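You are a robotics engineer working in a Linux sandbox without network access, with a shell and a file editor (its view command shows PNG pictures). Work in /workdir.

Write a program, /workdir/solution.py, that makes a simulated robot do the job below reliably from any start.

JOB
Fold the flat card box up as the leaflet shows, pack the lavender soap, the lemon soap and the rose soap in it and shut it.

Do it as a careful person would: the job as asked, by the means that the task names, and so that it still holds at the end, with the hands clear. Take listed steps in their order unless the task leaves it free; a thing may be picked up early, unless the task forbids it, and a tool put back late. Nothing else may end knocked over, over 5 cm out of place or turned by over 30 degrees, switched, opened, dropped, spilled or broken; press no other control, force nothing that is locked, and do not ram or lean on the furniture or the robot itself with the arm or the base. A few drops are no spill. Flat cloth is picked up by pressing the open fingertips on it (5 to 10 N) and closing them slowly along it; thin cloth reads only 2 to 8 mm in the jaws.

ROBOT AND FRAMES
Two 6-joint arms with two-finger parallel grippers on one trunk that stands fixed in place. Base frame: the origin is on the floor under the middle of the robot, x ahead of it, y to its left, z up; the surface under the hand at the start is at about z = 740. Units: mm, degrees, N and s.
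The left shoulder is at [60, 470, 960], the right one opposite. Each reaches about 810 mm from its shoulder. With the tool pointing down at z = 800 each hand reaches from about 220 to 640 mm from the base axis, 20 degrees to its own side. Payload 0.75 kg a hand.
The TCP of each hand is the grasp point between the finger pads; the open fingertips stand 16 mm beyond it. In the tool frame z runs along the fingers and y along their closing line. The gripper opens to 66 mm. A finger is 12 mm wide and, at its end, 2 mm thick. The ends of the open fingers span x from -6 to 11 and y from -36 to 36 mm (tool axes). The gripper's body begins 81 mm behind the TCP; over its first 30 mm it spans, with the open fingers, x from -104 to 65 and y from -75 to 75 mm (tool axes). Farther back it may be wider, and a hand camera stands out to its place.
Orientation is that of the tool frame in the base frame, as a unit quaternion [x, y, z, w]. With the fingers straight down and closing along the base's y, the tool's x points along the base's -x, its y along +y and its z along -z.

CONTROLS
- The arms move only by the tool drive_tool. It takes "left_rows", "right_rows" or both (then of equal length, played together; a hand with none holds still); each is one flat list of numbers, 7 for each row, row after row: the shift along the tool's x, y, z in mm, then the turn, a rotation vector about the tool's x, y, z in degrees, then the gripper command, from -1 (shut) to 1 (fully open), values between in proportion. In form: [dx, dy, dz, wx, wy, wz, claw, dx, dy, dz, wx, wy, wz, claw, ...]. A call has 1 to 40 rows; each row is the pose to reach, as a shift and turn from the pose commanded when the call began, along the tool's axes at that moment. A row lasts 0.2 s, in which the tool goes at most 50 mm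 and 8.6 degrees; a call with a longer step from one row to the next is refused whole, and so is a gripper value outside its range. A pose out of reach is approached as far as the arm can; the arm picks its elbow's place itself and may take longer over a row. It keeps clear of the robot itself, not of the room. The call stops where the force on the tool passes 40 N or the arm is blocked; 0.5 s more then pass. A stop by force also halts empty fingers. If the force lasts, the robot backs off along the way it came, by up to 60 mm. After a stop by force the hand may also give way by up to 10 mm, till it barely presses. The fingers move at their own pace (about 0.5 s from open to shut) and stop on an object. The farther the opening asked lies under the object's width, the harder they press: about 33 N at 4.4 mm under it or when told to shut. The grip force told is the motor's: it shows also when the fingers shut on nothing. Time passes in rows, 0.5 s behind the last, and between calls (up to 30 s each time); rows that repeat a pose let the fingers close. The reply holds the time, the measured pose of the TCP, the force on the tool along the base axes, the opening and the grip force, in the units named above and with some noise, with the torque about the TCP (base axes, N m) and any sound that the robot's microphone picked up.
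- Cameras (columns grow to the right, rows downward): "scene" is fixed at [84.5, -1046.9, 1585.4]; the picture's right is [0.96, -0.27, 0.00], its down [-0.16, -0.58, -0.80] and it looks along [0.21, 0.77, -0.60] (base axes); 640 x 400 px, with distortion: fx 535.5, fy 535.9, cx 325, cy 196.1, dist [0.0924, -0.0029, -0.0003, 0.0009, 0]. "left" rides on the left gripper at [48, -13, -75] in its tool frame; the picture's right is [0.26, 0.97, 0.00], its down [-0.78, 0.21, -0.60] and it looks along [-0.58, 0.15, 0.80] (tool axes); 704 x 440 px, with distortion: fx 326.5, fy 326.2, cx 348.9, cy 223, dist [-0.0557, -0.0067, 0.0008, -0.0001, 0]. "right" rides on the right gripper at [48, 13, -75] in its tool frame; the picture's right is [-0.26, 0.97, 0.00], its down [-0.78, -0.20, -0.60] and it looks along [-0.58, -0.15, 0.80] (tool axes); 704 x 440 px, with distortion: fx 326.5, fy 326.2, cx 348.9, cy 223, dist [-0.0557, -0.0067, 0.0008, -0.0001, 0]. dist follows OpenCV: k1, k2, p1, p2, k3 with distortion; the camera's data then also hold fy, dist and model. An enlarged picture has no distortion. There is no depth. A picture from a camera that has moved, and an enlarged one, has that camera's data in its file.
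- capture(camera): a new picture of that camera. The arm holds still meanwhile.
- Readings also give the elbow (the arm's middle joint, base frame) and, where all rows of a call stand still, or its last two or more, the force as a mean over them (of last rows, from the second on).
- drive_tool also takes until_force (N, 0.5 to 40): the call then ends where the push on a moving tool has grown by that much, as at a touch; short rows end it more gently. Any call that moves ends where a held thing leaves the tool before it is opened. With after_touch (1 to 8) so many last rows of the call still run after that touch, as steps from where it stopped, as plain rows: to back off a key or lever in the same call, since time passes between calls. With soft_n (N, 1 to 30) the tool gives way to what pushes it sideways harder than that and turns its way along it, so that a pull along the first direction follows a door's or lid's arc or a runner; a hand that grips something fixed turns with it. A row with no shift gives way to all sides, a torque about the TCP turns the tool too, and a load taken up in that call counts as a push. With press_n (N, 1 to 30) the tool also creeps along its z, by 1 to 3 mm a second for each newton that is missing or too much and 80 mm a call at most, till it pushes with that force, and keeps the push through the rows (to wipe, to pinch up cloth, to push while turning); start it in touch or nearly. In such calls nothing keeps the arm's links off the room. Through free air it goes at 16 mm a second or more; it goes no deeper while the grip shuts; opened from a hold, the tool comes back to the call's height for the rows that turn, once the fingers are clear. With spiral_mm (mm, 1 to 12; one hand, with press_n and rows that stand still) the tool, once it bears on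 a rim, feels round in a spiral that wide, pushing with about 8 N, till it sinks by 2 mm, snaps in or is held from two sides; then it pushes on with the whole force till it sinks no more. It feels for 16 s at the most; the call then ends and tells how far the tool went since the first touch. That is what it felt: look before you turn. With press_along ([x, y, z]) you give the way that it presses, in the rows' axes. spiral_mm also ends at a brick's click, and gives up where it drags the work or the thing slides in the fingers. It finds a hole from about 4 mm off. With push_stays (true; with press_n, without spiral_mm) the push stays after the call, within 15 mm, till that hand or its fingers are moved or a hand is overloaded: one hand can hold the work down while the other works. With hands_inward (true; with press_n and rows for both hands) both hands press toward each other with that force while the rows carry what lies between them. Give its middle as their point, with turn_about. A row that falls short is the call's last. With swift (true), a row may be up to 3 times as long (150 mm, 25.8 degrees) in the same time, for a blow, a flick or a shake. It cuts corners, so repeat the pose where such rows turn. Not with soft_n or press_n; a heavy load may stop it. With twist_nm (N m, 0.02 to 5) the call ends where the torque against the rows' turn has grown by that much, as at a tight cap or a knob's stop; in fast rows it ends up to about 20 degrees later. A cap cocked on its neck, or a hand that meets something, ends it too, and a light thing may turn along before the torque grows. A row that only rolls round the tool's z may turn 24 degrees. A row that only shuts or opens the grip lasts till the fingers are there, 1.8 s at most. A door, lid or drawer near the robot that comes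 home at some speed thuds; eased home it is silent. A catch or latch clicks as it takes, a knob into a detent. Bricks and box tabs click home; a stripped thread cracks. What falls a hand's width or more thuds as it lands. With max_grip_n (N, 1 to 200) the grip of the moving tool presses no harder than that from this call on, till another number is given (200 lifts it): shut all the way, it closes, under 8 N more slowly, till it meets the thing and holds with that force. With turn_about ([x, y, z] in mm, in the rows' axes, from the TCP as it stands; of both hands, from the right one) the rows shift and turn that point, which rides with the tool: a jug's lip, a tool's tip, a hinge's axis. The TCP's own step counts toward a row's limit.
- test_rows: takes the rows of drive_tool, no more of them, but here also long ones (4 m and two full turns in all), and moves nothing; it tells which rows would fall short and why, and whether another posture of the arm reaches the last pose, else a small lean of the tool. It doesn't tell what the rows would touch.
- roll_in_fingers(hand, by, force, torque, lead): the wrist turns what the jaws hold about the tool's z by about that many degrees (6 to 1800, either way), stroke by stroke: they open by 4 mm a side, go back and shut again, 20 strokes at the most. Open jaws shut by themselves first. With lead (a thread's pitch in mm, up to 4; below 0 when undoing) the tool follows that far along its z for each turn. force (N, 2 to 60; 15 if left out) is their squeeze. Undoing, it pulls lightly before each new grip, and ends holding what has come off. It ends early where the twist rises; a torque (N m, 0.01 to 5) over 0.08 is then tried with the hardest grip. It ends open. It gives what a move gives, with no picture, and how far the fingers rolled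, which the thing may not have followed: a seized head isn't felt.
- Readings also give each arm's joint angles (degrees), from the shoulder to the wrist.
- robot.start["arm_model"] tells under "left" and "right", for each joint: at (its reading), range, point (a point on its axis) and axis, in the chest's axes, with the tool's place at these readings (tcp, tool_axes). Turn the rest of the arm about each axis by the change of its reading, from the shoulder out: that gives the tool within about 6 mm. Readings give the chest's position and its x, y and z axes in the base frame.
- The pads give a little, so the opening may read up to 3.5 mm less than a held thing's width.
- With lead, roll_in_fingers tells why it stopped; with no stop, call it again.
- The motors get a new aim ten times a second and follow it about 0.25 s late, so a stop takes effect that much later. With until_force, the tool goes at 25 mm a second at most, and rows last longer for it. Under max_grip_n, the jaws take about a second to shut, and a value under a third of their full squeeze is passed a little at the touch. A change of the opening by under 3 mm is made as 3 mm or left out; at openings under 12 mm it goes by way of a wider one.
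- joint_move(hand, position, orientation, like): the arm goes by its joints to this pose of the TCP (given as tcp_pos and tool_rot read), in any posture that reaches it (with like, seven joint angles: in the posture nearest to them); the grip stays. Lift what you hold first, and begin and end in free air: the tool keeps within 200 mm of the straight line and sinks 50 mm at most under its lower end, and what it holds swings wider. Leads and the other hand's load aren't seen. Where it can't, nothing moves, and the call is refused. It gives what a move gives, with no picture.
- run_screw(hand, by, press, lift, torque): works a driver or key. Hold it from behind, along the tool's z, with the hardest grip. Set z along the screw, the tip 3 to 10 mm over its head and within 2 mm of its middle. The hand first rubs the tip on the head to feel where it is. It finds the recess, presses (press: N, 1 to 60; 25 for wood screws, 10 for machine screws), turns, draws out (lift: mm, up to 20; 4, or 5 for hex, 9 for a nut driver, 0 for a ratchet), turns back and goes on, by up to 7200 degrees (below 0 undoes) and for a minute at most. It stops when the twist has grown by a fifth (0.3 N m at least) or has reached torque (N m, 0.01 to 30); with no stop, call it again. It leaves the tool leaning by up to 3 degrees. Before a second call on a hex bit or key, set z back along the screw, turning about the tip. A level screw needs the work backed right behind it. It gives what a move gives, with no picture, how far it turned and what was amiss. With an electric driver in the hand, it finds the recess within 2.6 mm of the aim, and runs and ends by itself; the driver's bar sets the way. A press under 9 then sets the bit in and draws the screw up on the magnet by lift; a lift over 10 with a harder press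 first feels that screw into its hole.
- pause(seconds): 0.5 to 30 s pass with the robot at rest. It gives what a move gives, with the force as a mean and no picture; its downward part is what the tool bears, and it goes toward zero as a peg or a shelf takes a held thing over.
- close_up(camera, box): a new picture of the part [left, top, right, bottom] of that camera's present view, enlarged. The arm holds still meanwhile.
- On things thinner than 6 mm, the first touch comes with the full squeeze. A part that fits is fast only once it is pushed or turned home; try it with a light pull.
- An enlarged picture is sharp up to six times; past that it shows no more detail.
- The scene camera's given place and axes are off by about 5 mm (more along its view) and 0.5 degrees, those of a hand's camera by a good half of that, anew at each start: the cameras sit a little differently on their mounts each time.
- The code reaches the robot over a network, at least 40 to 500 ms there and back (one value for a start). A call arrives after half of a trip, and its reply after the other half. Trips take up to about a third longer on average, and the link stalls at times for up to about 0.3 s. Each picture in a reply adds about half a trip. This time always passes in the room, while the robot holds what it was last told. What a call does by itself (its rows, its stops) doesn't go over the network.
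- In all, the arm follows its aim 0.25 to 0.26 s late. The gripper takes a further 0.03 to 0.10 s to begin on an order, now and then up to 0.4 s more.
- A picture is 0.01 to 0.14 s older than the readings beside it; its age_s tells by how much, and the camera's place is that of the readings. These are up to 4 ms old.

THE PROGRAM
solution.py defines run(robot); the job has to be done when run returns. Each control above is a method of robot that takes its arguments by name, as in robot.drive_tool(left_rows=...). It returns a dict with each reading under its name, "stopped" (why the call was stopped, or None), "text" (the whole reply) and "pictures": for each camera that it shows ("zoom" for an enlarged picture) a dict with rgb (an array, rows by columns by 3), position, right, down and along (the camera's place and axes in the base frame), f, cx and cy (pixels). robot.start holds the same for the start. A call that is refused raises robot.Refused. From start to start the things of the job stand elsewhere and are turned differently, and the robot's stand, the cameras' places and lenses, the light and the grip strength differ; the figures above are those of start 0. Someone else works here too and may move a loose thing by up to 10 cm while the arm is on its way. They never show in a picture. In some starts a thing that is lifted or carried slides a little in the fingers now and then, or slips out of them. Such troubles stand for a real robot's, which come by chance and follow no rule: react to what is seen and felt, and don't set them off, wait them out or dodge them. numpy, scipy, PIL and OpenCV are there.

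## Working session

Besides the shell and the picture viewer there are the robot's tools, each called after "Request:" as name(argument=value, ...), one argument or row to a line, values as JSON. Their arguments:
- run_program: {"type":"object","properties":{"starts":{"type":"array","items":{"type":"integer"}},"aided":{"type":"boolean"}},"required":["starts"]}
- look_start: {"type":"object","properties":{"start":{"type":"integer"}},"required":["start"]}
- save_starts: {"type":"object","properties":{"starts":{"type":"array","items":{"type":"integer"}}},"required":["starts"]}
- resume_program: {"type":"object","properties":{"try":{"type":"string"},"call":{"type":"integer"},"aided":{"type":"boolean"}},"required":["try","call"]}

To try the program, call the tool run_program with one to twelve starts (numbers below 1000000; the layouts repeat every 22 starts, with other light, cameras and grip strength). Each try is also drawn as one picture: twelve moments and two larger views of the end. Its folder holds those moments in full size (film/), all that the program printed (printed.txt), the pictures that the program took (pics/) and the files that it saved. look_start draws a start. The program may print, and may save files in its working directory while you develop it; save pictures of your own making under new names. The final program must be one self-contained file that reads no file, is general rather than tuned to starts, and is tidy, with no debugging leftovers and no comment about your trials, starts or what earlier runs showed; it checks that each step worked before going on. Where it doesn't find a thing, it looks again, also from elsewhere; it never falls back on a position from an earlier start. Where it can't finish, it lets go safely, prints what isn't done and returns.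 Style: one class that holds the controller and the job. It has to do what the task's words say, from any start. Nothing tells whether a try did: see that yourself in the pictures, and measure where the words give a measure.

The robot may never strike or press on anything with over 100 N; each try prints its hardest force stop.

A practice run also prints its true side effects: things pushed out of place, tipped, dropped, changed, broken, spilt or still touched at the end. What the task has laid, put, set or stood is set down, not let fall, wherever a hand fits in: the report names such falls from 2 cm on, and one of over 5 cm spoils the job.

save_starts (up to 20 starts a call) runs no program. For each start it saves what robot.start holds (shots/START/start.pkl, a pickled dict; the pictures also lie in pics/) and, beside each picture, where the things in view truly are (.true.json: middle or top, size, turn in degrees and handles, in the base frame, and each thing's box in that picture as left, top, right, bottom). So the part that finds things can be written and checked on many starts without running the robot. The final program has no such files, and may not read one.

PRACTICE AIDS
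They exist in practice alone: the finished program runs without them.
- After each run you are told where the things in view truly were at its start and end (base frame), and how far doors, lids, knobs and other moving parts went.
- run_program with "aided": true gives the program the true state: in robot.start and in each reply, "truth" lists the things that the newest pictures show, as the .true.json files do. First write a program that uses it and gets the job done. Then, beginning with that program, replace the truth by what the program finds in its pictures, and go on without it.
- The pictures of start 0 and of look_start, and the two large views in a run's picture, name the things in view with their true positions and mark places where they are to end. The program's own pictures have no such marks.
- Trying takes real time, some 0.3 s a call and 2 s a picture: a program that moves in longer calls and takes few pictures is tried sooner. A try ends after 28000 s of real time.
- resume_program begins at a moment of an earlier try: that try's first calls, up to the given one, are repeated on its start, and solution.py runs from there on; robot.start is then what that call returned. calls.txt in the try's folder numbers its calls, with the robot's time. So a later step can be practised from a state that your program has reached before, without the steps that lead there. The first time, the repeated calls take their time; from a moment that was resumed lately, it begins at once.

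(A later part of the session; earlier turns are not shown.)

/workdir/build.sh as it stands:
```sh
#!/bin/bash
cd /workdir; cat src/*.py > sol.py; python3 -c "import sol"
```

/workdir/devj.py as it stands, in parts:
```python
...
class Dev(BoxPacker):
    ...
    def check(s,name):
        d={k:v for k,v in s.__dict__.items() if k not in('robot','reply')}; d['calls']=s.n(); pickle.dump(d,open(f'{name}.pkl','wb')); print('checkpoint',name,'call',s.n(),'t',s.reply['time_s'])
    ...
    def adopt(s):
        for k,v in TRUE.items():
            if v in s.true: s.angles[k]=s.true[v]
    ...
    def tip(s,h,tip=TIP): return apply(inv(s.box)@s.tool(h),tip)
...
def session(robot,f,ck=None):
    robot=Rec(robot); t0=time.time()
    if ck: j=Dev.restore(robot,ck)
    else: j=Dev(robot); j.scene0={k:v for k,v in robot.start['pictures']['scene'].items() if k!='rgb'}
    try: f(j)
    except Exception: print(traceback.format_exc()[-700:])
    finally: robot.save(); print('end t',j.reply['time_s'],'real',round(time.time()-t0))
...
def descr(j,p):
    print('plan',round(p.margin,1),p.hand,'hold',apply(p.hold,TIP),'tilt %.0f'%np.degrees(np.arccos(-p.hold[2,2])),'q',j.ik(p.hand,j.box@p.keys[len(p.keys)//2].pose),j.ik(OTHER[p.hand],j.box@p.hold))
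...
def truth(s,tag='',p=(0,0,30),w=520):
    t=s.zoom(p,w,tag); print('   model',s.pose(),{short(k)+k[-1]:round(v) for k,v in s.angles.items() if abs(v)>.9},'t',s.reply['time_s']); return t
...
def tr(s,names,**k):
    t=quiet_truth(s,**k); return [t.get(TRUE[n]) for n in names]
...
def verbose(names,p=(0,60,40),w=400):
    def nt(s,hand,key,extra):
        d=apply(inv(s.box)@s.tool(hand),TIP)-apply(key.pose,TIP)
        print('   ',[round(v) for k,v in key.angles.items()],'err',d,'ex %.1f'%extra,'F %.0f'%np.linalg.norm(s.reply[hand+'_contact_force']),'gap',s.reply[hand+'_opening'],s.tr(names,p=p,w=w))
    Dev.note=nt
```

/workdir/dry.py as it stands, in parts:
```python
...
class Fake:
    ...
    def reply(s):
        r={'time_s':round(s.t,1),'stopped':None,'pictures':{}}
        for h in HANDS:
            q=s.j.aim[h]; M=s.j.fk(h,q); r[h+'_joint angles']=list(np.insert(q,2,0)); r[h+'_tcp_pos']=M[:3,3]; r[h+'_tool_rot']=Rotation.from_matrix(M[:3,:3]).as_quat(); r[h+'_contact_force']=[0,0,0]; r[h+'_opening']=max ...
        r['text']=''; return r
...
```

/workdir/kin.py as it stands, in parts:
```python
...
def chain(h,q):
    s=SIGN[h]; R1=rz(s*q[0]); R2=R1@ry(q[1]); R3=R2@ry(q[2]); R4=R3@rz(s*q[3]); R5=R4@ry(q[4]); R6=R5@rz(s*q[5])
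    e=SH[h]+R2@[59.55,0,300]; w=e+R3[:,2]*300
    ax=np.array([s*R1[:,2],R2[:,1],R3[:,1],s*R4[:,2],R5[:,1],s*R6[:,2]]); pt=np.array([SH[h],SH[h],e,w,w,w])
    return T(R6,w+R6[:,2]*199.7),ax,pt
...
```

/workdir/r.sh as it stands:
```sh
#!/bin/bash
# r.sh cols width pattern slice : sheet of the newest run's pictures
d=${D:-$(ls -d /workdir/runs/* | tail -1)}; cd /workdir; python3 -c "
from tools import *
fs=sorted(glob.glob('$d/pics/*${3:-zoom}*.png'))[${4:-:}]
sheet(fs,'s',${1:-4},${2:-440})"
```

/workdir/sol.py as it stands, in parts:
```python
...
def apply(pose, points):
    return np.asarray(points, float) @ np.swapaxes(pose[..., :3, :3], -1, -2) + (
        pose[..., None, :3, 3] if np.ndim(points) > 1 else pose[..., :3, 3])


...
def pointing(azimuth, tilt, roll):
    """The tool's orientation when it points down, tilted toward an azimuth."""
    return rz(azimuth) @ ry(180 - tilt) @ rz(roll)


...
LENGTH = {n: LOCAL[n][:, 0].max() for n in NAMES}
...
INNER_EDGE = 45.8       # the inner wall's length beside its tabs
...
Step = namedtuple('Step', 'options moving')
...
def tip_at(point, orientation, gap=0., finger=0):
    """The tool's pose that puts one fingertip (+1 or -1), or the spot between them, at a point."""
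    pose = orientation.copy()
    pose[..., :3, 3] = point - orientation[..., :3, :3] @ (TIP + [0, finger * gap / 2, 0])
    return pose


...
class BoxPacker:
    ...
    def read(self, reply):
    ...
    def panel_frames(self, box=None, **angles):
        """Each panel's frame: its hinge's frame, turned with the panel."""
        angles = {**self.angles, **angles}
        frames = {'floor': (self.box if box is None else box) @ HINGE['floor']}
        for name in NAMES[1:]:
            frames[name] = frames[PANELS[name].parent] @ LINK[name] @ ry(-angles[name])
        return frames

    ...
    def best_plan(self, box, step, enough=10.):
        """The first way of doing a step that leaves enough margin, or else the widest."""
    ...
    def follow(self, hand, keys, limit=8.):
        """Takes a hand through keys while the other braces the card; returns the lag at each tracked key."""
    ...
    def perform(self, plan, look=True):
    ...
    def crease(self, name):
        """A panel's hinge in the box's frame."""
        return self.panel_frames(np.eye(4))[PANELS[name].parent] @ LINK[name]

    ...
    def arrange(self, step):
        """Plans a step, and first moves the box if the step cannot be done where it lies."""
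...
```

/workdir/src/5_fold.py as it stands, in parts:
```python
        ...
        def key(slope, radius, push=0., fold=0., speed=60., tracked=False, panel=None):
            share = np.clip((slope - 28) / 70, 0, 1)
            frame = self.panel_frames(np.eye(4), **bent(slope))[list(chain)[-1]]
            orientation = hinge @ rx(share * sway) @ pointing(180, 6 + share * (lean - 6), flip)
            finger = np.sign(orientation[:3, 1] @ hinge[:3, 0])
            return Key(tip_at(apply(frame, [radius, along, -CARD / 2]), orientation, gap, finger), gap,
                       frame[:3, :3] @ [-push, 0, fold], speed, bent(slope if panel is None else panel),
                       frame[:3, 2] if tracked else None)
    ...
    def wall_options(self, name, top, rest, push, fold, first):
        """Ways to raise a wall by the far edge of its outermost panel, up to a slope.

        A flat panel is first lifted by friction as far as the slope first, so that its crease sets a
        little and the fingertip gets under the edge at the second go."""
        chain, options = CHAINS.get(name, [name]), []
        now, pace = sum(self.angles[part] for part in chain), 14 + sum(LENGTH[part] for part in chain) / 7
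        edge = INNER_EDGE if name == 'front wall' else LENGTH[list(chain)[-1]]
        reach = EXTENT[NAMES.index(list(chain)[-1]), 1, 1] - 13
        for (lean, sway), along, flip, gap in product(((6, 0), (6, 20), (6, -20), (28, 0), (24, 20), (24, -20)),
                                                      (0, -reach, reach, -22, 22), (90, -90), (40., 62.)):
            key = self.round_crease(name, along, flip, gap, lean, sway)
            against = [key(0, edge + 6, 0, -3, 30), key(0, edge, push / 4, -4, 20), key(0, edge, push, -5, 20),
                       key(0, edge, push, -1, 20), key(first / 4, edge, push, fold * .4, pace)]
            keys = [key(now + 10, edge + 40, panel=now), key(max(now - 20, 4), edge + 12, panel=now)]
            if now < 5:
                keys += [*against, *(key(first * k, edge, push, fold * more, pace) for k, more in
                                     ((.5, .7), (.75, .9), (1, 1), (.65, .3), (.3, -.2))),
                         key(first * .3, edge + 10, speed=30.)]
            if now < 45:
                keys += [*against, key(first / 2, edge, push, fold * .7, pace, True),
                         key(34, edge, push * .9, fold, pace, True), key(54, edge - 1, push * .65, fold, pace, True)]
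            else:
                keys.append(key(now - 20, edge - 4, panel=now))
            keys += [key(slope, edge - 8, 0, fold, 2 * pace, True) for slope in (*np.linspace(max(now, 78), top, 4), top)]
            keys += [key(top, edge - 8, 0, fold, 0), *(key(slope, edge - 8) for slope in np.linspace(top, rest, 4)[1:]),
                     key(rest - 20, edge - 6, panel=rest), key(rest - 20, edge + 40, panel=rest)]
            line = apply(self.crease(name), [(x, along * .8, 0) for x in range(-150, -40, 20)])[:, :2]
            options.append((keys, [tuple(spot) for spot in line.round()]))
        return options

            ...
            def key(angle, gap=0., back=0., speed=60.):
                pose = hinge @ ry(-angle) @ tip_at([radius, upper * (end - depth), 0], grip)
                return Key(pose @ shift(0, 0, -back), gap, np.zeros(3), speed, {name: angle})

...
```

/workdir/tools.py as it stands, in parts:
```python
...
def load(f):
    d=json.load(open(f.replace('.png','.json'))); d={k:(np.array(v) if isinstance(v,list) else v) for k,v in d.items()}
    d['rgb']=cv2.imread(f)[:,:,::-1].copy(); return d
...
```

```bash
cd /workdir; export OMP_NUM_THREADS=1 OPENBLAS_NUM_THREADS=1; nproc; ls runs/050_start1 runs/050_start1/film | head -40; python3 -c "
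import json
d=json.load(open('shots/1/'+[f for f in __import__('os').listdir('shots/1') if f.endswith('scene.true.json')][0])) if 0 else None
"; ls shots/1 pics | head; cat runs/050_start1/printed.txt | tail -30; cat tools.py dev.py
```

```text
1
runs/050_start1:
calls.txt
film
film.png
log.pkl
pics
printed.txt
roll.pkl
solution.py

runs/050_start1/film:
00_637s.png
01_637s.png
02_637s.png
03_671s.png
04_671s.png
05_671s.png
06_671s.png
07_671s.png
08_671s.png
09_672s.png
10_672s.png
11_672s.png
pics:

shots/1:
pics
start.pkl
plan 10.0 left hold [ 30. -60.   3.] tilt 3 q [  57.9   58.7   51.1  -10.5   58.6 -138.3] [38.8 35.8 98.1  4.4 46.8 39. ]
    [200, 0] err [ 0.1 -0.4 -0.6] ex 0.0 F 12 gap 30.3 [89.8, 69.6, 108.5, 89.6, None, 90.1, 90.5]
    [200, 0] err [-1.2  0.7 -1.5] ex 0.0 F 3 gap 30.3 [89.8, 69.7, 108.4, 89.6, None, 90.1, 90.5]
    [200, 0] err [-1.6 -1.6 -1.9] ex 0.0 F 5 gap 8.1 [90.0, 71.0, 109.2, 89.6, None, 90.1, 90.5]
    [20, 0] err [-1.5 -1.5 -2. ] ex 0.0 F 11 gap 8.5 [89.9, 71.2, 108.9, 89.6, None, 90.1, 90.5]
    [14, 0] err [-1.6 -1.5 -1.9] ex 0.0 F 10 gap 8.5 [89.9, 71.4, 108.8, 89.6, None, 90.1, 90.5]
    [10, 0] err [-1.6 -1.5 -1.9] ex 0.0 F 9 gap 8.9 [89.9, 71.5, 108.7, 89.6, None, 90.1, 90.5]
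    [10, 8] err [-1.3 -1.6 -2.4] ex 0.0 F 11 gap 8.9 [89.8, 75.5, 104.8, 89.6, None, 90.1, 90.5]
  ! 658.2 None {'heard': 'click, click'}
    [10, 14] err [-1.8 -1.7 -3.3] ex 0.0 F 15 gap 8.9 [89.6, 80.3, 100.1, 89.6, None, 90.1, 90.5]
    [10, 18] err [-2.8 -1.6 -6.5] ex 0.0 F 18 gap 9.2 [89.6, 80.4, 100.1, 89.6, None, 90.1, 90.5]
    [7, 10] err [-3.7 -1.4 -7.7] ex 0.0 F 11 gap 8.9 [89.6, 80.4, 100.1, 89.6, None, 90.1, 90.5]
    [7, 0] err [-3.8 -1.2 -7.5] ex 0.0 F 8 gap 8.9 [89.6, 80.4, 100.1, 89.6, None, 90.1, 90.5]
    [200, 0] err [-3.4  0.9 -7.4] ex 0.0 F 4 gap 20.0 [89.5, 80.2, 98.9, 89.6, None, 90.1, 90.5]
    [200, 0] err [-1.2 -0.6 -2. ] ex 0.0 F 5 gap 20.0 [89.5, 80.2, 98.8, 89.6, None, 90.1, 90.5]

  truth  [388.0, -124.0, 741.0] 159.0 0 {'wt': 80, 'lbe': 89, 'iw': 99, 'fw': 90, 'ls': 90, 'lfe': 90, 'rbe': 86, 'rs': 90}
   model [ 384.6 -119.8  742.5  -20.8] {'s+': 90, 's-': 90, 'fe+': 90, 'fe-': 90, 'be+': 89, 'be-': 86, 'fwl': 90, 'wtp': 70, 'iwl': 109} t 670.5
checkpoint roll call 258 t 670.5
end t 670.5 real 105
import json,cv2,numpy as np,pickle,glob
def load(f):
    d=json.load(open(f.replace('.png','.json'))); d={k:(np.array(v) if isinstance(v,list) else v) for k,v in d.items()}
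    d['rgb']=cv2.imread(f)[:,:,::-1].copy(); return d
def proj(c,P):
    q=(np.asarray(P,float)-c['position'])@np.array([c['right'],c['down'],c['along']]).T
    x,y=q[...,0]/q[...,2],q[...,1]/q[...,2]
    if 'dist' in c:
        k1,k2,p1,p2,k3=c['dist']; r=x*x+y*y; g=1+k1*r+k2*r*r+k3*r**3
        x,y=x*g+2*p1*x*y+p2*(r+2*x*x), y*g+p1*(r+2*y*y)+2*p2*x*y
    return np.stack([c['f']*x+c['cx'],c.get('fy',c['f'])*y+c['cy']],-1)
def rect(c,x0,x1,y0,y1,s,z=743):
    # picture: x to the right = -y (base), down = -x
    Y,X=np.meshgrid(np.arange(y1,y0,-1/s),np.arange(x1,x0,-1/s))
    uv=proj(c,np.stack([X,Y,X*0+z],-1)).astype(np.float32)
    return cv2.remap(c['rgb'],uv[...,0],uv[...,1],cv2.INTER_CUBIC)
def save(n,im): cv2.imwrite(f'/workdir/v/{n}.png',im[:,:,::-1])
def sheet(fs,name,cols=4,w=480):
    ims=[]
    for f in fs:
        m=cv2.imread(f) if isinstance(f,str) else np.ascontiguousarray(f[:,:,::-1])
        m=cv2.resize(m,(w,w*5//8),interpolation=cv2.INTER_AREA)
        if isinstance(f,str): cv2.putText(m,f.split('/')[-1][:-4],(4,16),0,.5,(0,0,255),2)
        ims.append(m)
    while len(ims)%cols: ims.append(ims[0]*0)
    cv2.imwrite(f'/workdir/v/{name}.png',np.vstack([np.hstack(ims[i:i+cols]) for i in range(0,len(ims),cols)]))
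import pickle, numpy as np
class Rec:
    """Logs every call and reply (without pixels)."""
    def __init__(s, robot):
        s.r=robot; s.log=[('start',{},s.strip(robot.start))]; s.start=robot.start; s.Refused=robot.Refused
    def strip(s,r):
        d={k:v for k,v in r.items() if k!='pictures'}
        d['pictures']={c:{k:v for k,v in p.items() if k!='rgb'} for c,p in (r.get('pictures') or {}).items()}
        return d
    def __getattr__(s,n):
        f=getattr(s.r,n)
        def g(**k):
            r=f(**k); s.log.append((n,k,s.strip(r))); return r
        return g
    def save(s): pickle.dump(s.log,open('log.pkl','wb'))
```

View /workdir/start0/pics/000_scene.png

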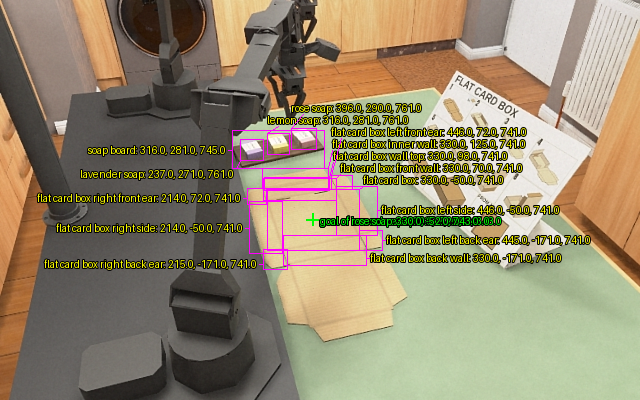

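```bash
cd /workdir; python3 -c "
import json,glob
for f in glob.glob('shots/1/pics/*scene.true.json'):
    d=json.load(open(f))
    for x in (d if isinstance(d,list) else d.get('things',d)): print(x)
"; python3 -c "
import pickle
L=pickle.load(open('runs/050_start1/log.pkl','rb'))
print([x for x in L[-1][2]['truth']][:20])"; ls v | head -50
```

```text
{'name': 'flat card box', 'centre': [339.0, -127.0, 741.0], 'size': [183.0, 193.0, 3.0], 'yaw': 135.0, 'tilt': 0, 'foot_top_z': [740.0, 743.0], 'box': [264, 164, 390, 258]}
{'name': 'lavender soap', 'centre': [496.0, 158.0, 761.0], 'size': [75.0, 46.0, 22.0], 'yaw': -131.0, 'tilt': 0, 'foot_top_z': [750.0, 772.0], 'box': [261, 323, 311, 382]}
{'name': 'flat card box inside', 'top': [338.0, -129.0, 743.0], 'size': [156.0, 156.0], 'yaw': 135.0}
{'name': 'lemon soap', 'centre': [553.0, 102.0, 761.0], 'size': [75.0, 46.0, 22.0], 'yaw': -136.0, 'tilt': 0, 'foot_top_z': [750.0, 772.0], 'box': [215, 302, 268, 358]}
{'name': 'rose soap', 'centre': [610.0, 46.0, 761.0], 'size': [75.0, 46.0, 22.0], 'yaw': -130.0, 'tilt': 0, 'foot_top_z': [750.0, 772.0], 'box': [173, 283, 226, 336]}
{'name': 'flat card box left side', 'centre': [421.0, -209.0, 741.0], 'moves': 'turns', 'axis': [-0.71, -0.71, 0.0], 'pivot': [404.0, -192.0, 741.0], 'now': 0.0, 'shut_open': [90.0, 0.0], 'box': [244, 158, 311, 222]}
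{'name': 'flat card box left back ear', 'centre': [336.0, -294.0, 741.0], 'handles': [[315.0, -302.0, 741.0]], 'moves': 'turns', 'axis': [-0.71, 0.71, 0.0], 'pivot': [355.0, -276.0, 741.0], 'now': 0.0, 'shut_open': [90.0, 0.0], 'box': [293, 146, 315, 164]}
{'name': 'flat card box left front ear', 'centre': [507.0, -123.0, 741.0], 'handles': [[517.0, -100.0, 741.0]], 'moves': 'turns', 'axis': [0.71, -0.71, 0.0], 'pivot': [487.0, -144.0, 741.0], 'now': -0.0, 'shut_open': [90.0, 0.0], 'box': [231, 213, 263, 243]}
{'name': 'flat card box back wall', 'centre': [254.0, -213.0, 741.0], 'moves': 'turns', 'axis': [-0.71, 0.71, 0.0], 'pivot': [271.0, -196.0, 741.0], 'now': -0.0, 'shut_open': [90.0, 0.0], 'box': [312, 158, 400, 192]}
{'name': 'flat card box right front ear', 'centre': [344.0, 41.0, 741.0], 'handles': [[363.0, 54.0, 741.0]], 'moves': 'turns', 'axis': [0.71, -0.71, 0.0], 'pivot': [323.0, 21.0, 741.0], 'now': -0.0, 'shut_open': [90.0, 0.0], 'box': [336, 257, 373, 289]}
{'name': 'flat card box front wall', 'centre': [425.0, -42.0, 741.0], 'moves': 'turns', 'axis': [0.71, -0.71, 0.0], 'pivot': [408.0, -59.0, 741.0], 'now': -0.0, 'shut_open': [90.0, 0.0], 'box': [249, 222, 350, 278]}
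{'name': 'card box leaflet', 'centre': [556.0, -477.0, 873.0], 'size': [420.0, 193.0, 265.0], 'yaw': -126.0, 'tilt': 0, 'foot_top_z': [740.0, 1005.0], 'box': [75, -14, 267, 193]}
{'name': 'flat card box left lid wing', 'centre': [245.0, -372.0, 741.0], 'handles': [[246.0, -389.0, 741.0]], 'moves': 'turns', 'axis': [-0.71, -0.71, 0.0], 'pivot': [234.0, -356.0, 741.0], 'now': 0.0, 'shut_open': [90.0, 0.0], 'box': [340, 109, 357, 117]}
{'name': 'flat card box wall top', 'centre': [444.0, -23.0, 741.0], 'moves': 'turns', 'axis': [0.71, -0.71, 0.0], 'pivot': [441.0, -25.0, 741.0], 'now': -0.0, 'shut_open': [90.0, 0.0], 'box': [249, 240, 336, 279]}
{'name': 'flat card box inner wall', 'centre': [463.0, -4.0, 741.0], 'handles': [[474.0, 7.0, 741.0]], 'moves': 'turns', 'axis': [0.71, -0.71, 0.0], 'pivot': [446.0, -20.0, 741.0], 'now': 0.0, 'shut_open': [90.0, 0.0], 'box': [235, 243, 334, 299]}
{'name': 'flat card box right side', 'centre': [257.0, -46.0, 741.0], 'moves': 'turns', 'axis': [0.71, 0.71, 0.0], 'pivot': [274.0, -63.0, 741.0], 'now': 0.0, 'shut_open': [90.0, 0.0], 'box': [350, 192, 412, 267]}
[{'name': 'flat card box', 'centre': [388.0, -124.0, 741.0], 'size': [183.0, 193.0, 3.0], 'yaw': 159.0, 'tilt': 0, 'foot_top_z': [740.0, 743.0]}, {'name': 'lavender soap', 'centre': [496.0, 158.0, 761.0], 'size': [75.0, 46.0, 22.0], 'yaw': -131.0, 'tilt': 0, 'foot_top_z': [750.0, 772.0]}, {'name': 'flat card box inside', 'top': [387.0, -126.0, 743.0], 'size': [156.0, 156.0], 'yaw': 159.0}, {'name': 'lemon soap', 'centre': [553.0, 102.0, 761.0], 'size': [75.0, 46.0, 22.0], 'yaw': -136.0, 'tilt': 0, 'foot_top_z': [750.0, 772.0]}, {'name': 'rose soap', 'centre': [610.0, 46.0, 761.0], 'size': [75.0, 46.0, 22.0], 'yaw': -130.0, 'tilt': 0, 'foot_top_z': [750.0, 772.0]}, {'name': 'flat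 card box wall top', 'centre': [422.0, -37.0, 790.0], 'moves': 'turns', 'axis': [0.93, -0.36, 0.0], 'pivot': [423.0, -34.0, 790.0], 'now': 80.2, 'shut_open': [90.0, 0.0]}, {'name': 'flat card box left back ear', 'centre': [414.0, -235.0, 765.0], 'handles': [[395.0, -228.0, 756.0]], 'moves': 'turns', 'axis': [0.0, 0.0, -1.0], 'pivot': [439.0, -244.0, 766.0], 'now': 88.6, 'shut_open': [90.0, 0.0]}, {'name': 'flat card box inner wall', 'centre': [420.0, -41.0, 767.0], 'handles': [[420.0, -41.0, 751.0]], 'moves': 'turns', 'axis': [0.93, -0.36, 0.0], 'pivot': [421.0, -40.0, 791.0], 'now': 98.8, 'shut_open': [90.0, 0.0]}, {'name': 'flat card box front wall', 'centre': [423.0, -34.0, 766.0], 'moves': 'turns', 'axis': [0.93, -0.36, 0.0], 'pivot': [423.0, -34.0, 742.0], 'now': 89.5, 'shut_open': [90.0, 0.0]}, {'name': 'flat card box back wall', 'centre': [344.0, -237.0, 742.0], 'moves': 'turns', 'axis': [-0.93, 0.36, 0.0], 'pivot': [353.0, -214.0, 741.0], 'now': 0.2, 'shut_open': [90.0, 0.0]}, {'name': 'flat card box left side', 'centre': [473.0, -157.0, 766.0], 'moves': 'turns', 'axis': [-0.36, -0.93, 0.0], 'pivot': [473.0, -157.0, 741.0], 'now': 90.1, 'shut_open': [90.0, 0.0]}, {'name': 'flat card box left front ear', 'centre': [480.0, -60.0, 765.0], 'handles': [[459.0, -51.0, 756.0]], 'moves': 'turns', 'axis': [0.0, 0.0, 1.0], 'pivot': [507.0, -70.0, 766.0], 'now': 89.6, 'shut_open': [90.0, 0.0]}, {'name': 'flat card box right back ear', 'centre': [293.0, -190.0, 765.0], 'handles': [[312.0, -198.0, 761.0]], 'moves': 'turns', 'axis': [0.01, 0.0, 1.0], 'pivot': [269.0, -178.0, 766.0], 'now': 86.0, 'shut_open': [90.0, 0.0]}, {'name': 'flat card box right side', 'centre': [303.0, -91.0, 766.0], 'moves': 'turns', 'axis': [0.36, 0.93, 0.0], 'pivot': [303.0, -91.0, 741.0], 'now': 90.5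, 'shut_open': [90.0, 0.0]}, {'name': 'flat card box lid', 'centre': [302.0, -344.0, 742.0], 'moves': 'turns', 'axis': [-0.93, 0.36, 0.0], 'pivot': [336.0, -259.0, 742.0], 'now': -0.2, 'shut_open': [90.0, 0.0]}, {'name': 'flat card box left lid wing', 'centre': [400.0, -386.0, 742.0], 'handles': [[408.0, -401.0, 742.0]], 'moves': 'turns', 'axis': [-0.36, -0.93, 0.0], 'pivot': [383.0, -376.0, 742.0], 'now': 0.3, 'shut_open': [90.0, 0.0]}]
leaf.png
map.png
rect.png
s.png
sc0.png
sc1.png
```

View /workdir/v/leaf.png

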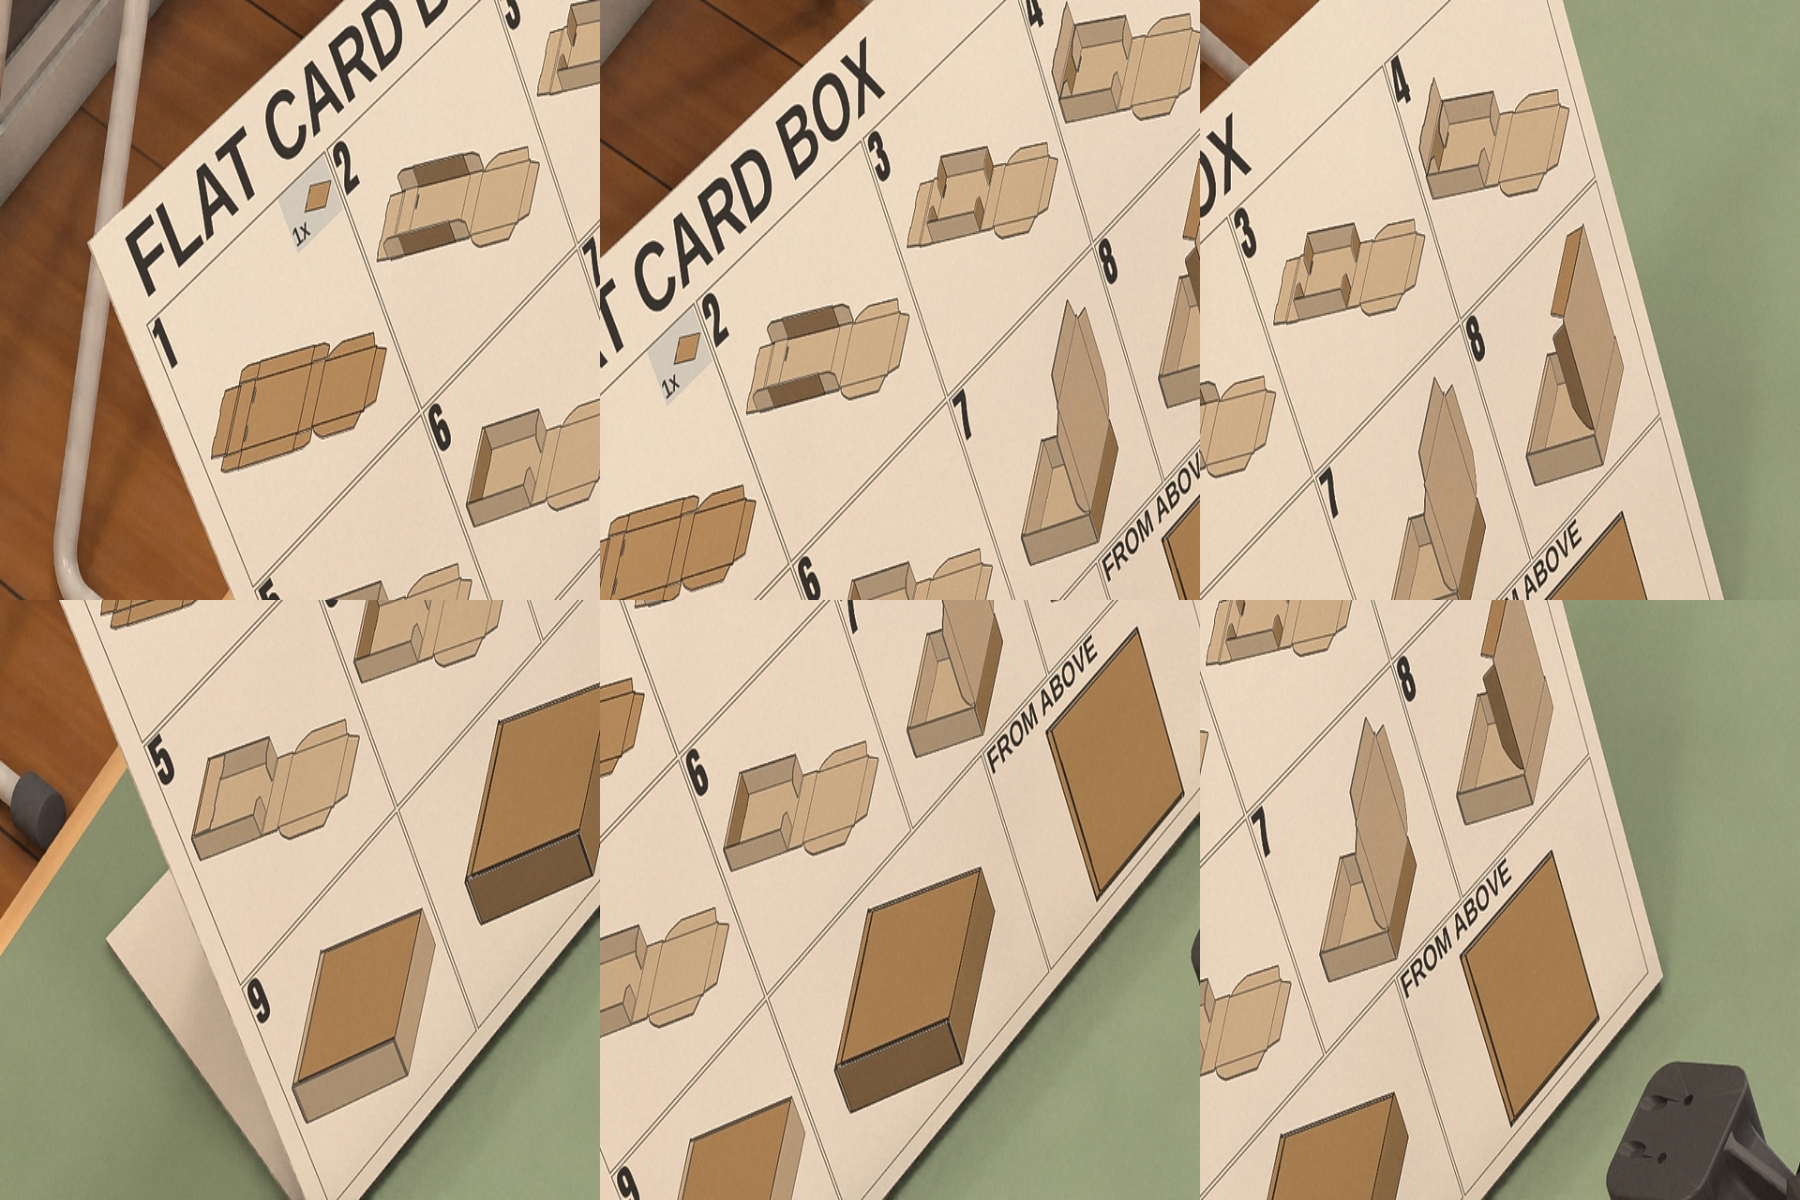

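```bash
cd /workdir; export OMP_NUM_THREADS=1 OPENBLAS_NUM_THREADS=1
python3 - <<'E'
import re
s=open('src/5_fold.py').read()
s=s.replace("            if now < 5:\n","            if now < 5 and name != 'back wall':\n")
open('src/5_fold.py','w').write(s)
E
./build.sh
cat > solution.py <<'E'
import sys; sys.path.insert(0,'/workdir')
from feas import *
def do(j,o,mv,look=True):
    p=j.arrange(Step(o,mv)); descr(j,p); 
    if DBG: p=p._replace(keys=[k._replace(speed=k.speed and k.speed+i*.01) for i,k in enumerate(p.keys)])
    j.perform(p,look=look); print(); return p
DBG=1
def job(j):
    verbose(['back wall','lid','flap'],(0,-150,100),560)
    do(j,j.wall_options('back wall',103,52,6,1.3,20),LID); j.truth('',(0,-100,100),600); j.adopt(); j.check('lid')
def run(robot): session(robot,job,'050_start1/roll')
E
time python3 dry.py
```

```text
plan 3.8 right hold [18. 54.  3.] tilt 22 q [ 32.2  -3.2 103.1   3.7  75.4  52.1] [ 60.2  65.   41.8 -13.   54.5 -33.5]
    [0, 0, 0] err [0. 0. 0.] ex 0.0 F 0 gap 40.0 [0.2, -0.2, None]
    [0, 0, 0] err [0. 0. 0.] ex 0.0 F 0 gap 40.0 [0.2, -0.2, None]
    [0, 0, 0] err [0. 0. 0.] ex 0.0 F 0 gap 40.0 [0.2, -0.2, None]
    [0, 0, 0] err [ 0.  0. -0.] ex 0.0 F 0 gap 40.0 [0.2, -0.2, None]
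    [0, 0, 0] err [0. 0. 0.] ex 0.0 F 0 gap 40.0 [0.2, -0.2, None]
    [0, 0, 0] err [-0.  0.  0.] ex 0.0 F 0 gap 40.0 [0.2, -0.2, None]
    [2, 2, 0] err [0. 0. 0.] ex 0.0 F 0 gap 40.0 [0.2, -0.2, None]
    [5, 4, 1] err [-0.  0.  0.] ex -0.0 F 0 gap 40.0 [0.2, -0.2, None]
    [21, 10, 2] err [0. 0. 0.] ex -0.0 F 0 gap 40.0 [0.2, -0.2, None]
    [41, 10, 2] err [ 0. -0.  0.] ex -0.0 F 0 gap 40.0 [0.2, -0.2, None]
    [65, 10, 2] err [-0.  0.  0.] ex -0.0 F 0 gap 40.0 [0.2, -0.2, None]
    [74, 10, 2] err [0. 0. 0.] ex -0.0 F 0 gap 40.0 [0.2, -0.2, None]
    [82, 10, 2] err [-0.  0.  0.] ex -0.0 F 0 gap 40.0 [0.2, -0.2, None]
    [90, 10, 2] err [-0. -0.  0.] ex -0.0 F 0 gap 40.0 [0.2, -0.2, None]
    [90, 10, 2] err [-0. -0.  0.] ex -0.0 F 0 gap 40.0 [0.2, -0.2, None]
    [73, 10, 2] err [ 0. -0.  0.] ex -0.0 F 0 gap 40.0 [0.2, -0.2, None]
    [56, 10, 2] err [-0. -0.  0.] ex -0.0 F 0 gap 40.0 [0.2, -0.2, None]
    [39, 10, 2] err [0. 0. 0.] ex -0.0 F 0 gap 40.0 [0.2, -0.2, None]
    [39, 10, 2] err [ 0.  0. -0.] ex -0.0 F 0 gap 40.0 [0.2, -0.2, None]
    [39, 10, 2] err [ 0.  0. -0.] ex -0.0 F 0 gap 40.0 [0.2, -0.2, None]

   model [ 384.6 -119.8  742.5  -20.8] {'s+': 90, 's-': 90, 'fe+': 90, 'fe-': 90, 'be+': 89, 'be-': 86, 'fwl': 90, 'wtp': 80, 'iwl': 99} t 56.6
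end t 56.6 real 1
real	0m1.860s
user	0m1.360s
sys	0m0.109s
```

```bash
cd /workdir; export OMP_NUM_THREADS=1 OPENBLAS_NUM_THREADS=1
python3 - <<'E'
s=open('src/5_fold.py').read()
s=s.replace("        edge = INNER_EDGE if","        slack = 950 / sum(LENGTH[part] for part in chain)\n        edge = INNER_EDGE if")
s=s.replace("key(rest - 20, edge - 6, panel=rest), key(rest - 20, edge + 40, panel=rest)]","key(rest - slack, edge - 6, panel=rest), key(rest - slack, edge + 40, panel=rest)]")
s=s.replace("keys = [key(now + 10, edge + 40, panel=now), key(max(now - 20, 4), edge + 12, panel=now)]","keys = [key(now + slack / 2, edge + 40, panel=now), key(max(now - slack, slack / 5), edge + 12, panel=now)]")
s=s.replace("keys.append(key(now - 20, edge - 4, panel=now))","keys.append(key(now - slack, edge - 4, panel=now))")
open('src/5_fold.py','w').write(s)
E
./build.sh; python3 dry.py | head -3
```

```text
plan 3.8 right hold [18. 54.  3.] tilt 22 q [ 32.2  -3.2 103.1   3.7  75.4  52.1] [ 60.2  65.   41.8 -13.   54.5 -33.5]
    [0, 0, 0] err [0. 0. 0.] ex 0.0 F 0 gap 40.0 [0.2, -0.2, None]
    [0, 0, 0] err [0. 0. 0.] ex 0.0 F 0 gap 40.0 [0.2, -0.2, None]
```

Request:
resume_program(
  try="050_start1",
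  call=258,
  aided=true,
)

```text
start 1: the program ran to its end; ended at 761 s after 51 calls; force stops 0; side effects: soap box is still touched; picture: runs/051_start1/film.png
truly, at the start (base frame, mm): flat card box middle [339.0, -127.0, 741.0], turned 135.0 degrees; lavender soap middle [496.0, 158.0, 761.0], turned -131.0 degrees; flat card box inside top [338.0, -129.0, 743.0], turned 135.0 degrees; lemon soap middle [553.0, 102.0, 761.0], turned -136.0 degrees; rose soap middle [610.0, 46.0, 761.0], turned -130.0 degrees; flat card box left side middle [421.0, -209.0, 741.0], turned to 0.0 degrees (shut 90.0, open 0.0); flat card box left back ear middle [336.0, -294.0, 741.0], turned to 0.0 degrees (shut 90.0, open 0.0); flat card box left front ear middle [507.0, -123.0, 741.0], turned to -0.0 degrees (shut 90.0, open 0.0); flat card box back wall middle [254.0, -213.0, 741.0], turned to -0.0 degrees (shut 90.0, open 0.0); flat card box right front ear middle [344.0, 41.0, 741.0], turned to -0.0 degrees (shut 90.0, open 0.0); flat card box front wall middle [425.0, -42.0, 741.0], turned to -0.0 degrees (shut 90.0, open 0.0); card box leaflet middle [556.0, -477.0, 873.0], turned -126.0 degrees; flat card box left lid wing middle [245.0, -372.0, 741.0], turned to 0.0 degrees (shut 90.0, open 0.0); flat card box wall top middle [444.0, -23.0, 741.0], turned to -0.0 degrees (shut 90.0, open 0.0); flat card box inner wall middle [463.0, -4.0, 741.0], turned to 0.0 degrees (shut 90.0, open 0.0); flat card box right side middle [257.0, -46.0, 741.0], turned to 0.0 degrees (shut 90.0, open 0.0)
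truly, at the end (base frame, mm): flat card box middle [389.0, -125.0, 741.0], turned 159.0 degrees; lavender soap middle [496.0, 158.0, 761.0], turned -131.0 degrees; flat card box inside top [388.0, -127.0, 743.0], turned 159.0 degrees; lemon soap middle [553.0, 102.0, 761.0], turned -136.0 degrees; rose soap middle [610.0, 46.0, 761.0], turned -130.0 degrees; flat card box inner wall middle [421.0, -41.0, 767.0], turned to 98.8 degrees (shut 90.0, open 0.0); flat card box front wall middle [424.0, -35.0, 766.0], turned to 89.5 degrees (shut 90.0, open 0.0); flat card box wall top middle [423.0, -38.0, 790.0], turned to 80.2 degrees (shut 90.0, open 0.0); flat card box left front ear middle [481.0, -60.0, 765.0], turned to 89.6 degrees (shut 90.0, open 0.0); flat card box left side middle [474.0, -158.0, 766.0], turned to 90.0 degrees (shut 90.0, open 0.0); flat card box right side middle [304.0, -92.0, 766.0], turned to 90.4 degrees (shut 90.0, open 0.0); flat card box left back ear middle [415.0, -236.0, 765.0], turned to 88.5 degrees (shut 90.0, open 0.0); flat card box right back ear middle [295.0, -191.0, 765.0], turned to 86.0 degrees (shut 90.0, open 0.0); flat card box back wall middle [345.0, -238.0, 742.0], turned to 0.2 degrees (shut 90.0, open 0.0); soap board middle [553.0, 102.0, 745.0], turned -134.0 degrees; flat card box lid flap middle [264.0, -449.0, 742.0], turned to -0.2 degrees (shut 90.0, open 0.0)
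truly, parts that move: flat card box left side turns from 90 (shut) to 0 (open) degrees: 0 at the start, 0 to 90.1 on the way, 90 at the end; flat card box left back ear turns from 90 (shut) to 0 (open) degrees: 0 at the start, 0 to 88.6 on the way, 88.5 at the end; flat card box left front ear turns from 90 (shut) to 0 (open) degrees: -0 at the start, -0 to 89.6 on the way, 89.6 at the end; flat card box back wall turns from 90 (shut) to 0 (open) degrees: -0 at the start, -0 to 0.2 on the way, 0.2 at the end; flat card box right front ear turns from 90 (shut) to 0 (open) degrees: -0 at the start, -0 to 89.6 on the way, 89.6 at the end; flat card box front wall turns from 90 (shut) to 0 (open) degrees: -0 at the start, -0 to 90 on the way, 89.5 at the end; flat card box left lid wing turns from 90 (shut) to 0 (open) degrees: 0 at the start, 0 to 0.3 on the way, 0.3 at the end; flat card box wall top turns from 90 (shut) to 0 (open) degrees: -0 at the start, -0 to 80.4 on the way, 80.2 at the end
plan 3.8 right hold [18. 54.  3.] tilt 22 q [ 32.2  -3.2 103.1   3.7  75.4  52.1] [ 60.2  65.   41.8 -13.   54.5 -33.5]
    [0, 0, 0] err [ 0.4 -1.  -0.1] ex 0.0 F 3 gap 40.0 [None, -0.1, 0.0]
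    [0, 0, 0] err [3.6 1.5 1. ] ex 0.0 F 6 gap 40.0 [None, -0.1, 0.0]
    [0, 0, 0] err [2.9 0.4 0.4] ex 0.0 F 6 gap 40.0 [None, -0.1, 0.0]
    [0, 0, 0] err [2.8 0.2 0.3] ex 0.0 F 7 gap 40.3 [None, -0.1, 0.0]
    [0, 0, 0] err [2.9 0.7 0.2] ex 0.0 F 11 gap 40.7 [None, -0.1, -0.0]
    [0, 0, 0] err [3.  0.8 0.3] ex 0.0 F 11 gap 41.1 [None, -0.1, -0.0]
    [2, 2, 0] err [4.6 1.7 2.6] ex 0.0 F 10 gap 41.1 [None, 3.6, -0.0]
    [5, 4, 1] err [4.6 1.9 3.3] ex -2.0 F 9 gap 40.7 [None, 5.4, 4.7]
    [21, 10, 2] err [-0.4  2.7  1.7] ex -2.0 F 5 gap 40.0 [0.2, -0.2, -0.2]
    [41, 10, 2] err [-1.9 -0.9 -2.9] ex -0.7 F 8 gap 40.0 [0.2, -0.2, None]
    [65, 10, 2] err [-0.2 -0.2 -0.8] ex -0.5 F 8 gap 40.0 [0.2, -0.2, None]
    [74, 10, 2] err [-0.9  0.3 -0.9] ex -0.6 F 9 gap 40.0 [0.2, -0.2, None]
    [82, 10, 2] err [-0.5 -0.9 -1. ] ex -0.1 F 10 gap 40.0 [0.2, -0.2, None]
    [90, 10, 2] err [-2.6 -0.3 -1.6] ex -0.2 F 11 gap 40.0 [0.2, -0.2, None]
    [90, 10, 2] err [-2.4  0.2 -1.3] ex -0.5 F 12 gap 40.0 [0.2, -0.2, None]
    [73, 10, 2] err [-1.5  0.3  0.9] ex -0.5 F 10 gap 40.0 [0.2, -0.2, None]
    [56, 10, 2] err [-1.1  0.4  1.3] ex -0.5 F 7 gap 40.0 [0.2, -0.2, None]
    [39, 10, 2] err [-0.1 -0.4  1.2] ex -0.5 F 7 gap 40.0 [0.2, -0.2, None]
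    [39, 10, 2] err [-0.5 -0.1  1.8] ex -0.5 F 7 gap 40.0 [0.2, -0.2, -0.2]
    [39, 10, 2] err [-1.4  0.2  1.6] ex -0.5 F 5 gap 40.0 [0.2, None, -0.2]

  truth  [389.0, -125.0, 741.0] 159.0 0 {'iw': 99, 'fw': 90, 'wt': 80, 'rfe': 90, 'ls': 90, 'rs': 90, 'lbe': 88, 'rbe': 86}
   model [ 385.7 -122.5  742.5  -21.2] {'s+': 90, 's-': 90, 'fe+': 90, 'fe-': 90, 'be+': 89, 'be-': 86, 'fwl': 90, 'wtp': 80, 'iwl': 99} t 759.0
checkpoint lid call 309 t 759.0
end t 759.0 real 220
```

```bash
cd /workdir; ./r.sh 3 520 zoom 4:10
```

```text
(no output)
```

View /workdir/v/s.png

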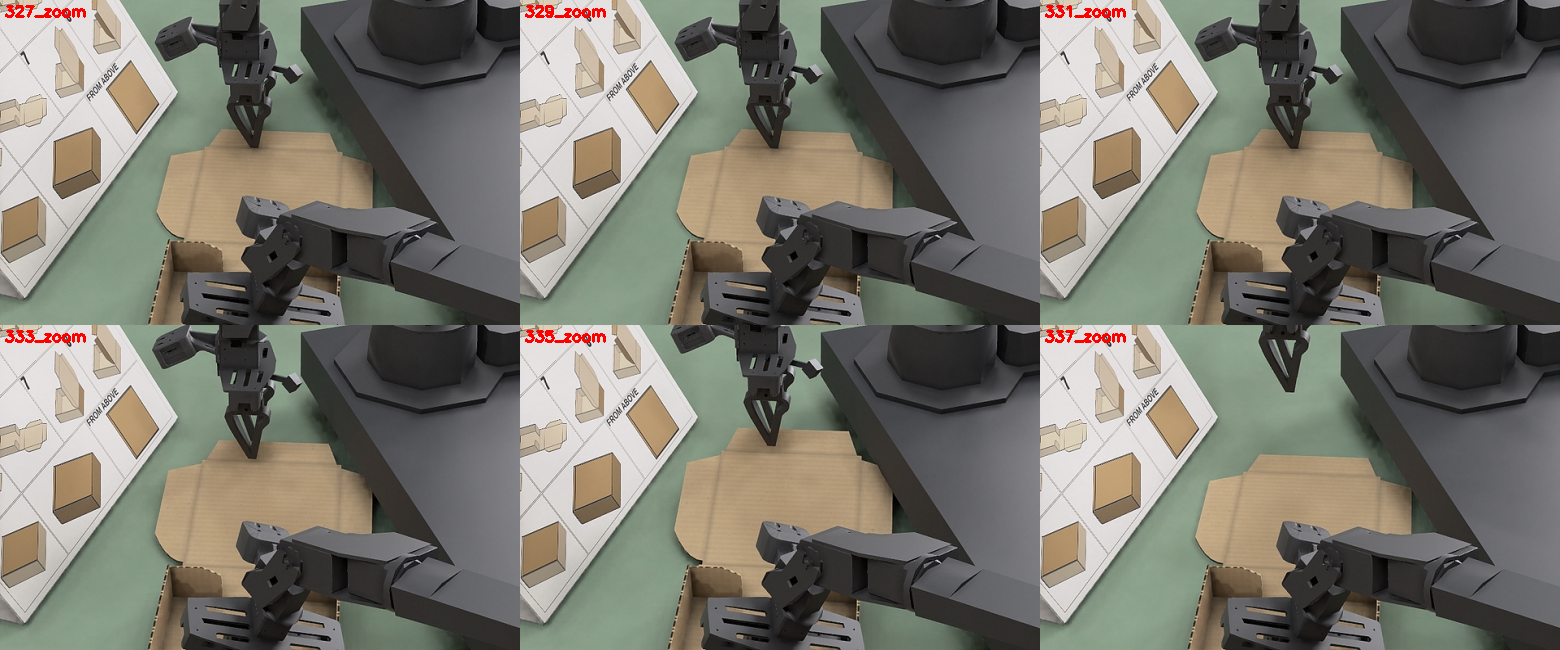

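```bash
cd /workdir; export OMP_NUM_THREADS=1 OPENBLAS_NUM_THREADS=1
cat > solution.py <<'E'
import sys; sys.path.insert(0,'/workdir')
from feas import *
def variant(j,push,rot,along,flip,gap=40.,top=26,lean=6,pace=40):
    name='back wall'; hinge=j.crease(name); chain=CHAINS[name]; edge=LENGTH['flap']
    def bent(slope):
        e=min(slope/sum(chain.values()),ELASTIC); a={p:e*w for p,w in chain.items()}; return {**a,name:slope-sum(a.values())+e}
    def key(slope,radius,push=0.,fold=0.,speed=60.):
        f=j.panel_frames(np.eye(4),**bent(slope))['flap']; o=hinge@pointing(180,lean-rot*slope,flip); fi=np.sign(o[:3,1]@hinge[:3,0])
        return Key(tip_at(apply(f,[radius,along,-CARD/2]),o,gap,fi),gap,f[:3,:3]@[-push,0,fold],speed,bent(slope))
    up=[key(4,edge+14),key(0,edge+6,0,-3,30),key(0,edge,push/4,-4,20),key(0,edge,push,-5,20),key(0,edge,push,-1,20)]+[key(s,edge,push,0,pace) for s in np.linspace(0,top,7)[1:]]
    down=[key(s,edge,push,0,60) for s in np.linspace(top,2,5)[1:]]+[key(3,edge+14)]
    return up,down
def job(j):
    Dev.note=lambda *a:None
    p=j.best_plan(j.box,Step(j.wall_options('back wall',103,52,6,1.3,20),LID)); descr(j,p)
    k=p.keys[3]; loc=inv(j.crease('back wall'))@k.pose; along=apply(loc,TIP)[1]; flip=90 if abs((pointing(180,6,90)-loc)[:3,:3]).max()<.1 else -90; print(along,flip)
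    j.perform(p._replace(keys=p.keys[:1]),True); j.check('pre')
    for v in [(6,0),(10,0),(4,0),(6,1),(10,1),(4,1)]:
        up,down=variant(j,*v,along,flip); j.follow(p.hand,up); e=j.tip(p.hand)-apply(up[-1].pose,TIP)
        print(v,e,j.tr(['back wall','lid','flap'],p=(0,-200,60),w=560),j.reply[p.hand+'_contact_force']); j.follow(p.hand,down)
def run(robot): session(robot,job,'050_start1/roll')
E
python3 dry.py
```

```text
plan 3.8 right hold [18. 54.  3.] tilt 22 q [ 32.2  -3.2 103.1   3.7  75.4  52.1] [ 60.2  65.   41.8 -13.   54.5 -33.5]
21.99999999999999 90
(6, 0) [ 0.  0. -0.] [0.2, -0.2, None] [0, 0, 0]
(10, 0) [ 0.  0. -0.] [0.2, -0.2, None] [0, 0, 0]
(4, 0) [ 0.  0. -0.] [0.2, -0.2, None] [0, 0, 0]
(6, 1) [-0.  0.  0.] [0.2, -0.2, None] [0, 0, 0]
(10, 1) [-0.  0.  0.] [0.2, -0.2, None] [0, 0, 0]
(4, 1) [-0.  0.  0.] [0.2, -0.2, None] [0, 0, 0]
end t 89.6 real 1
```

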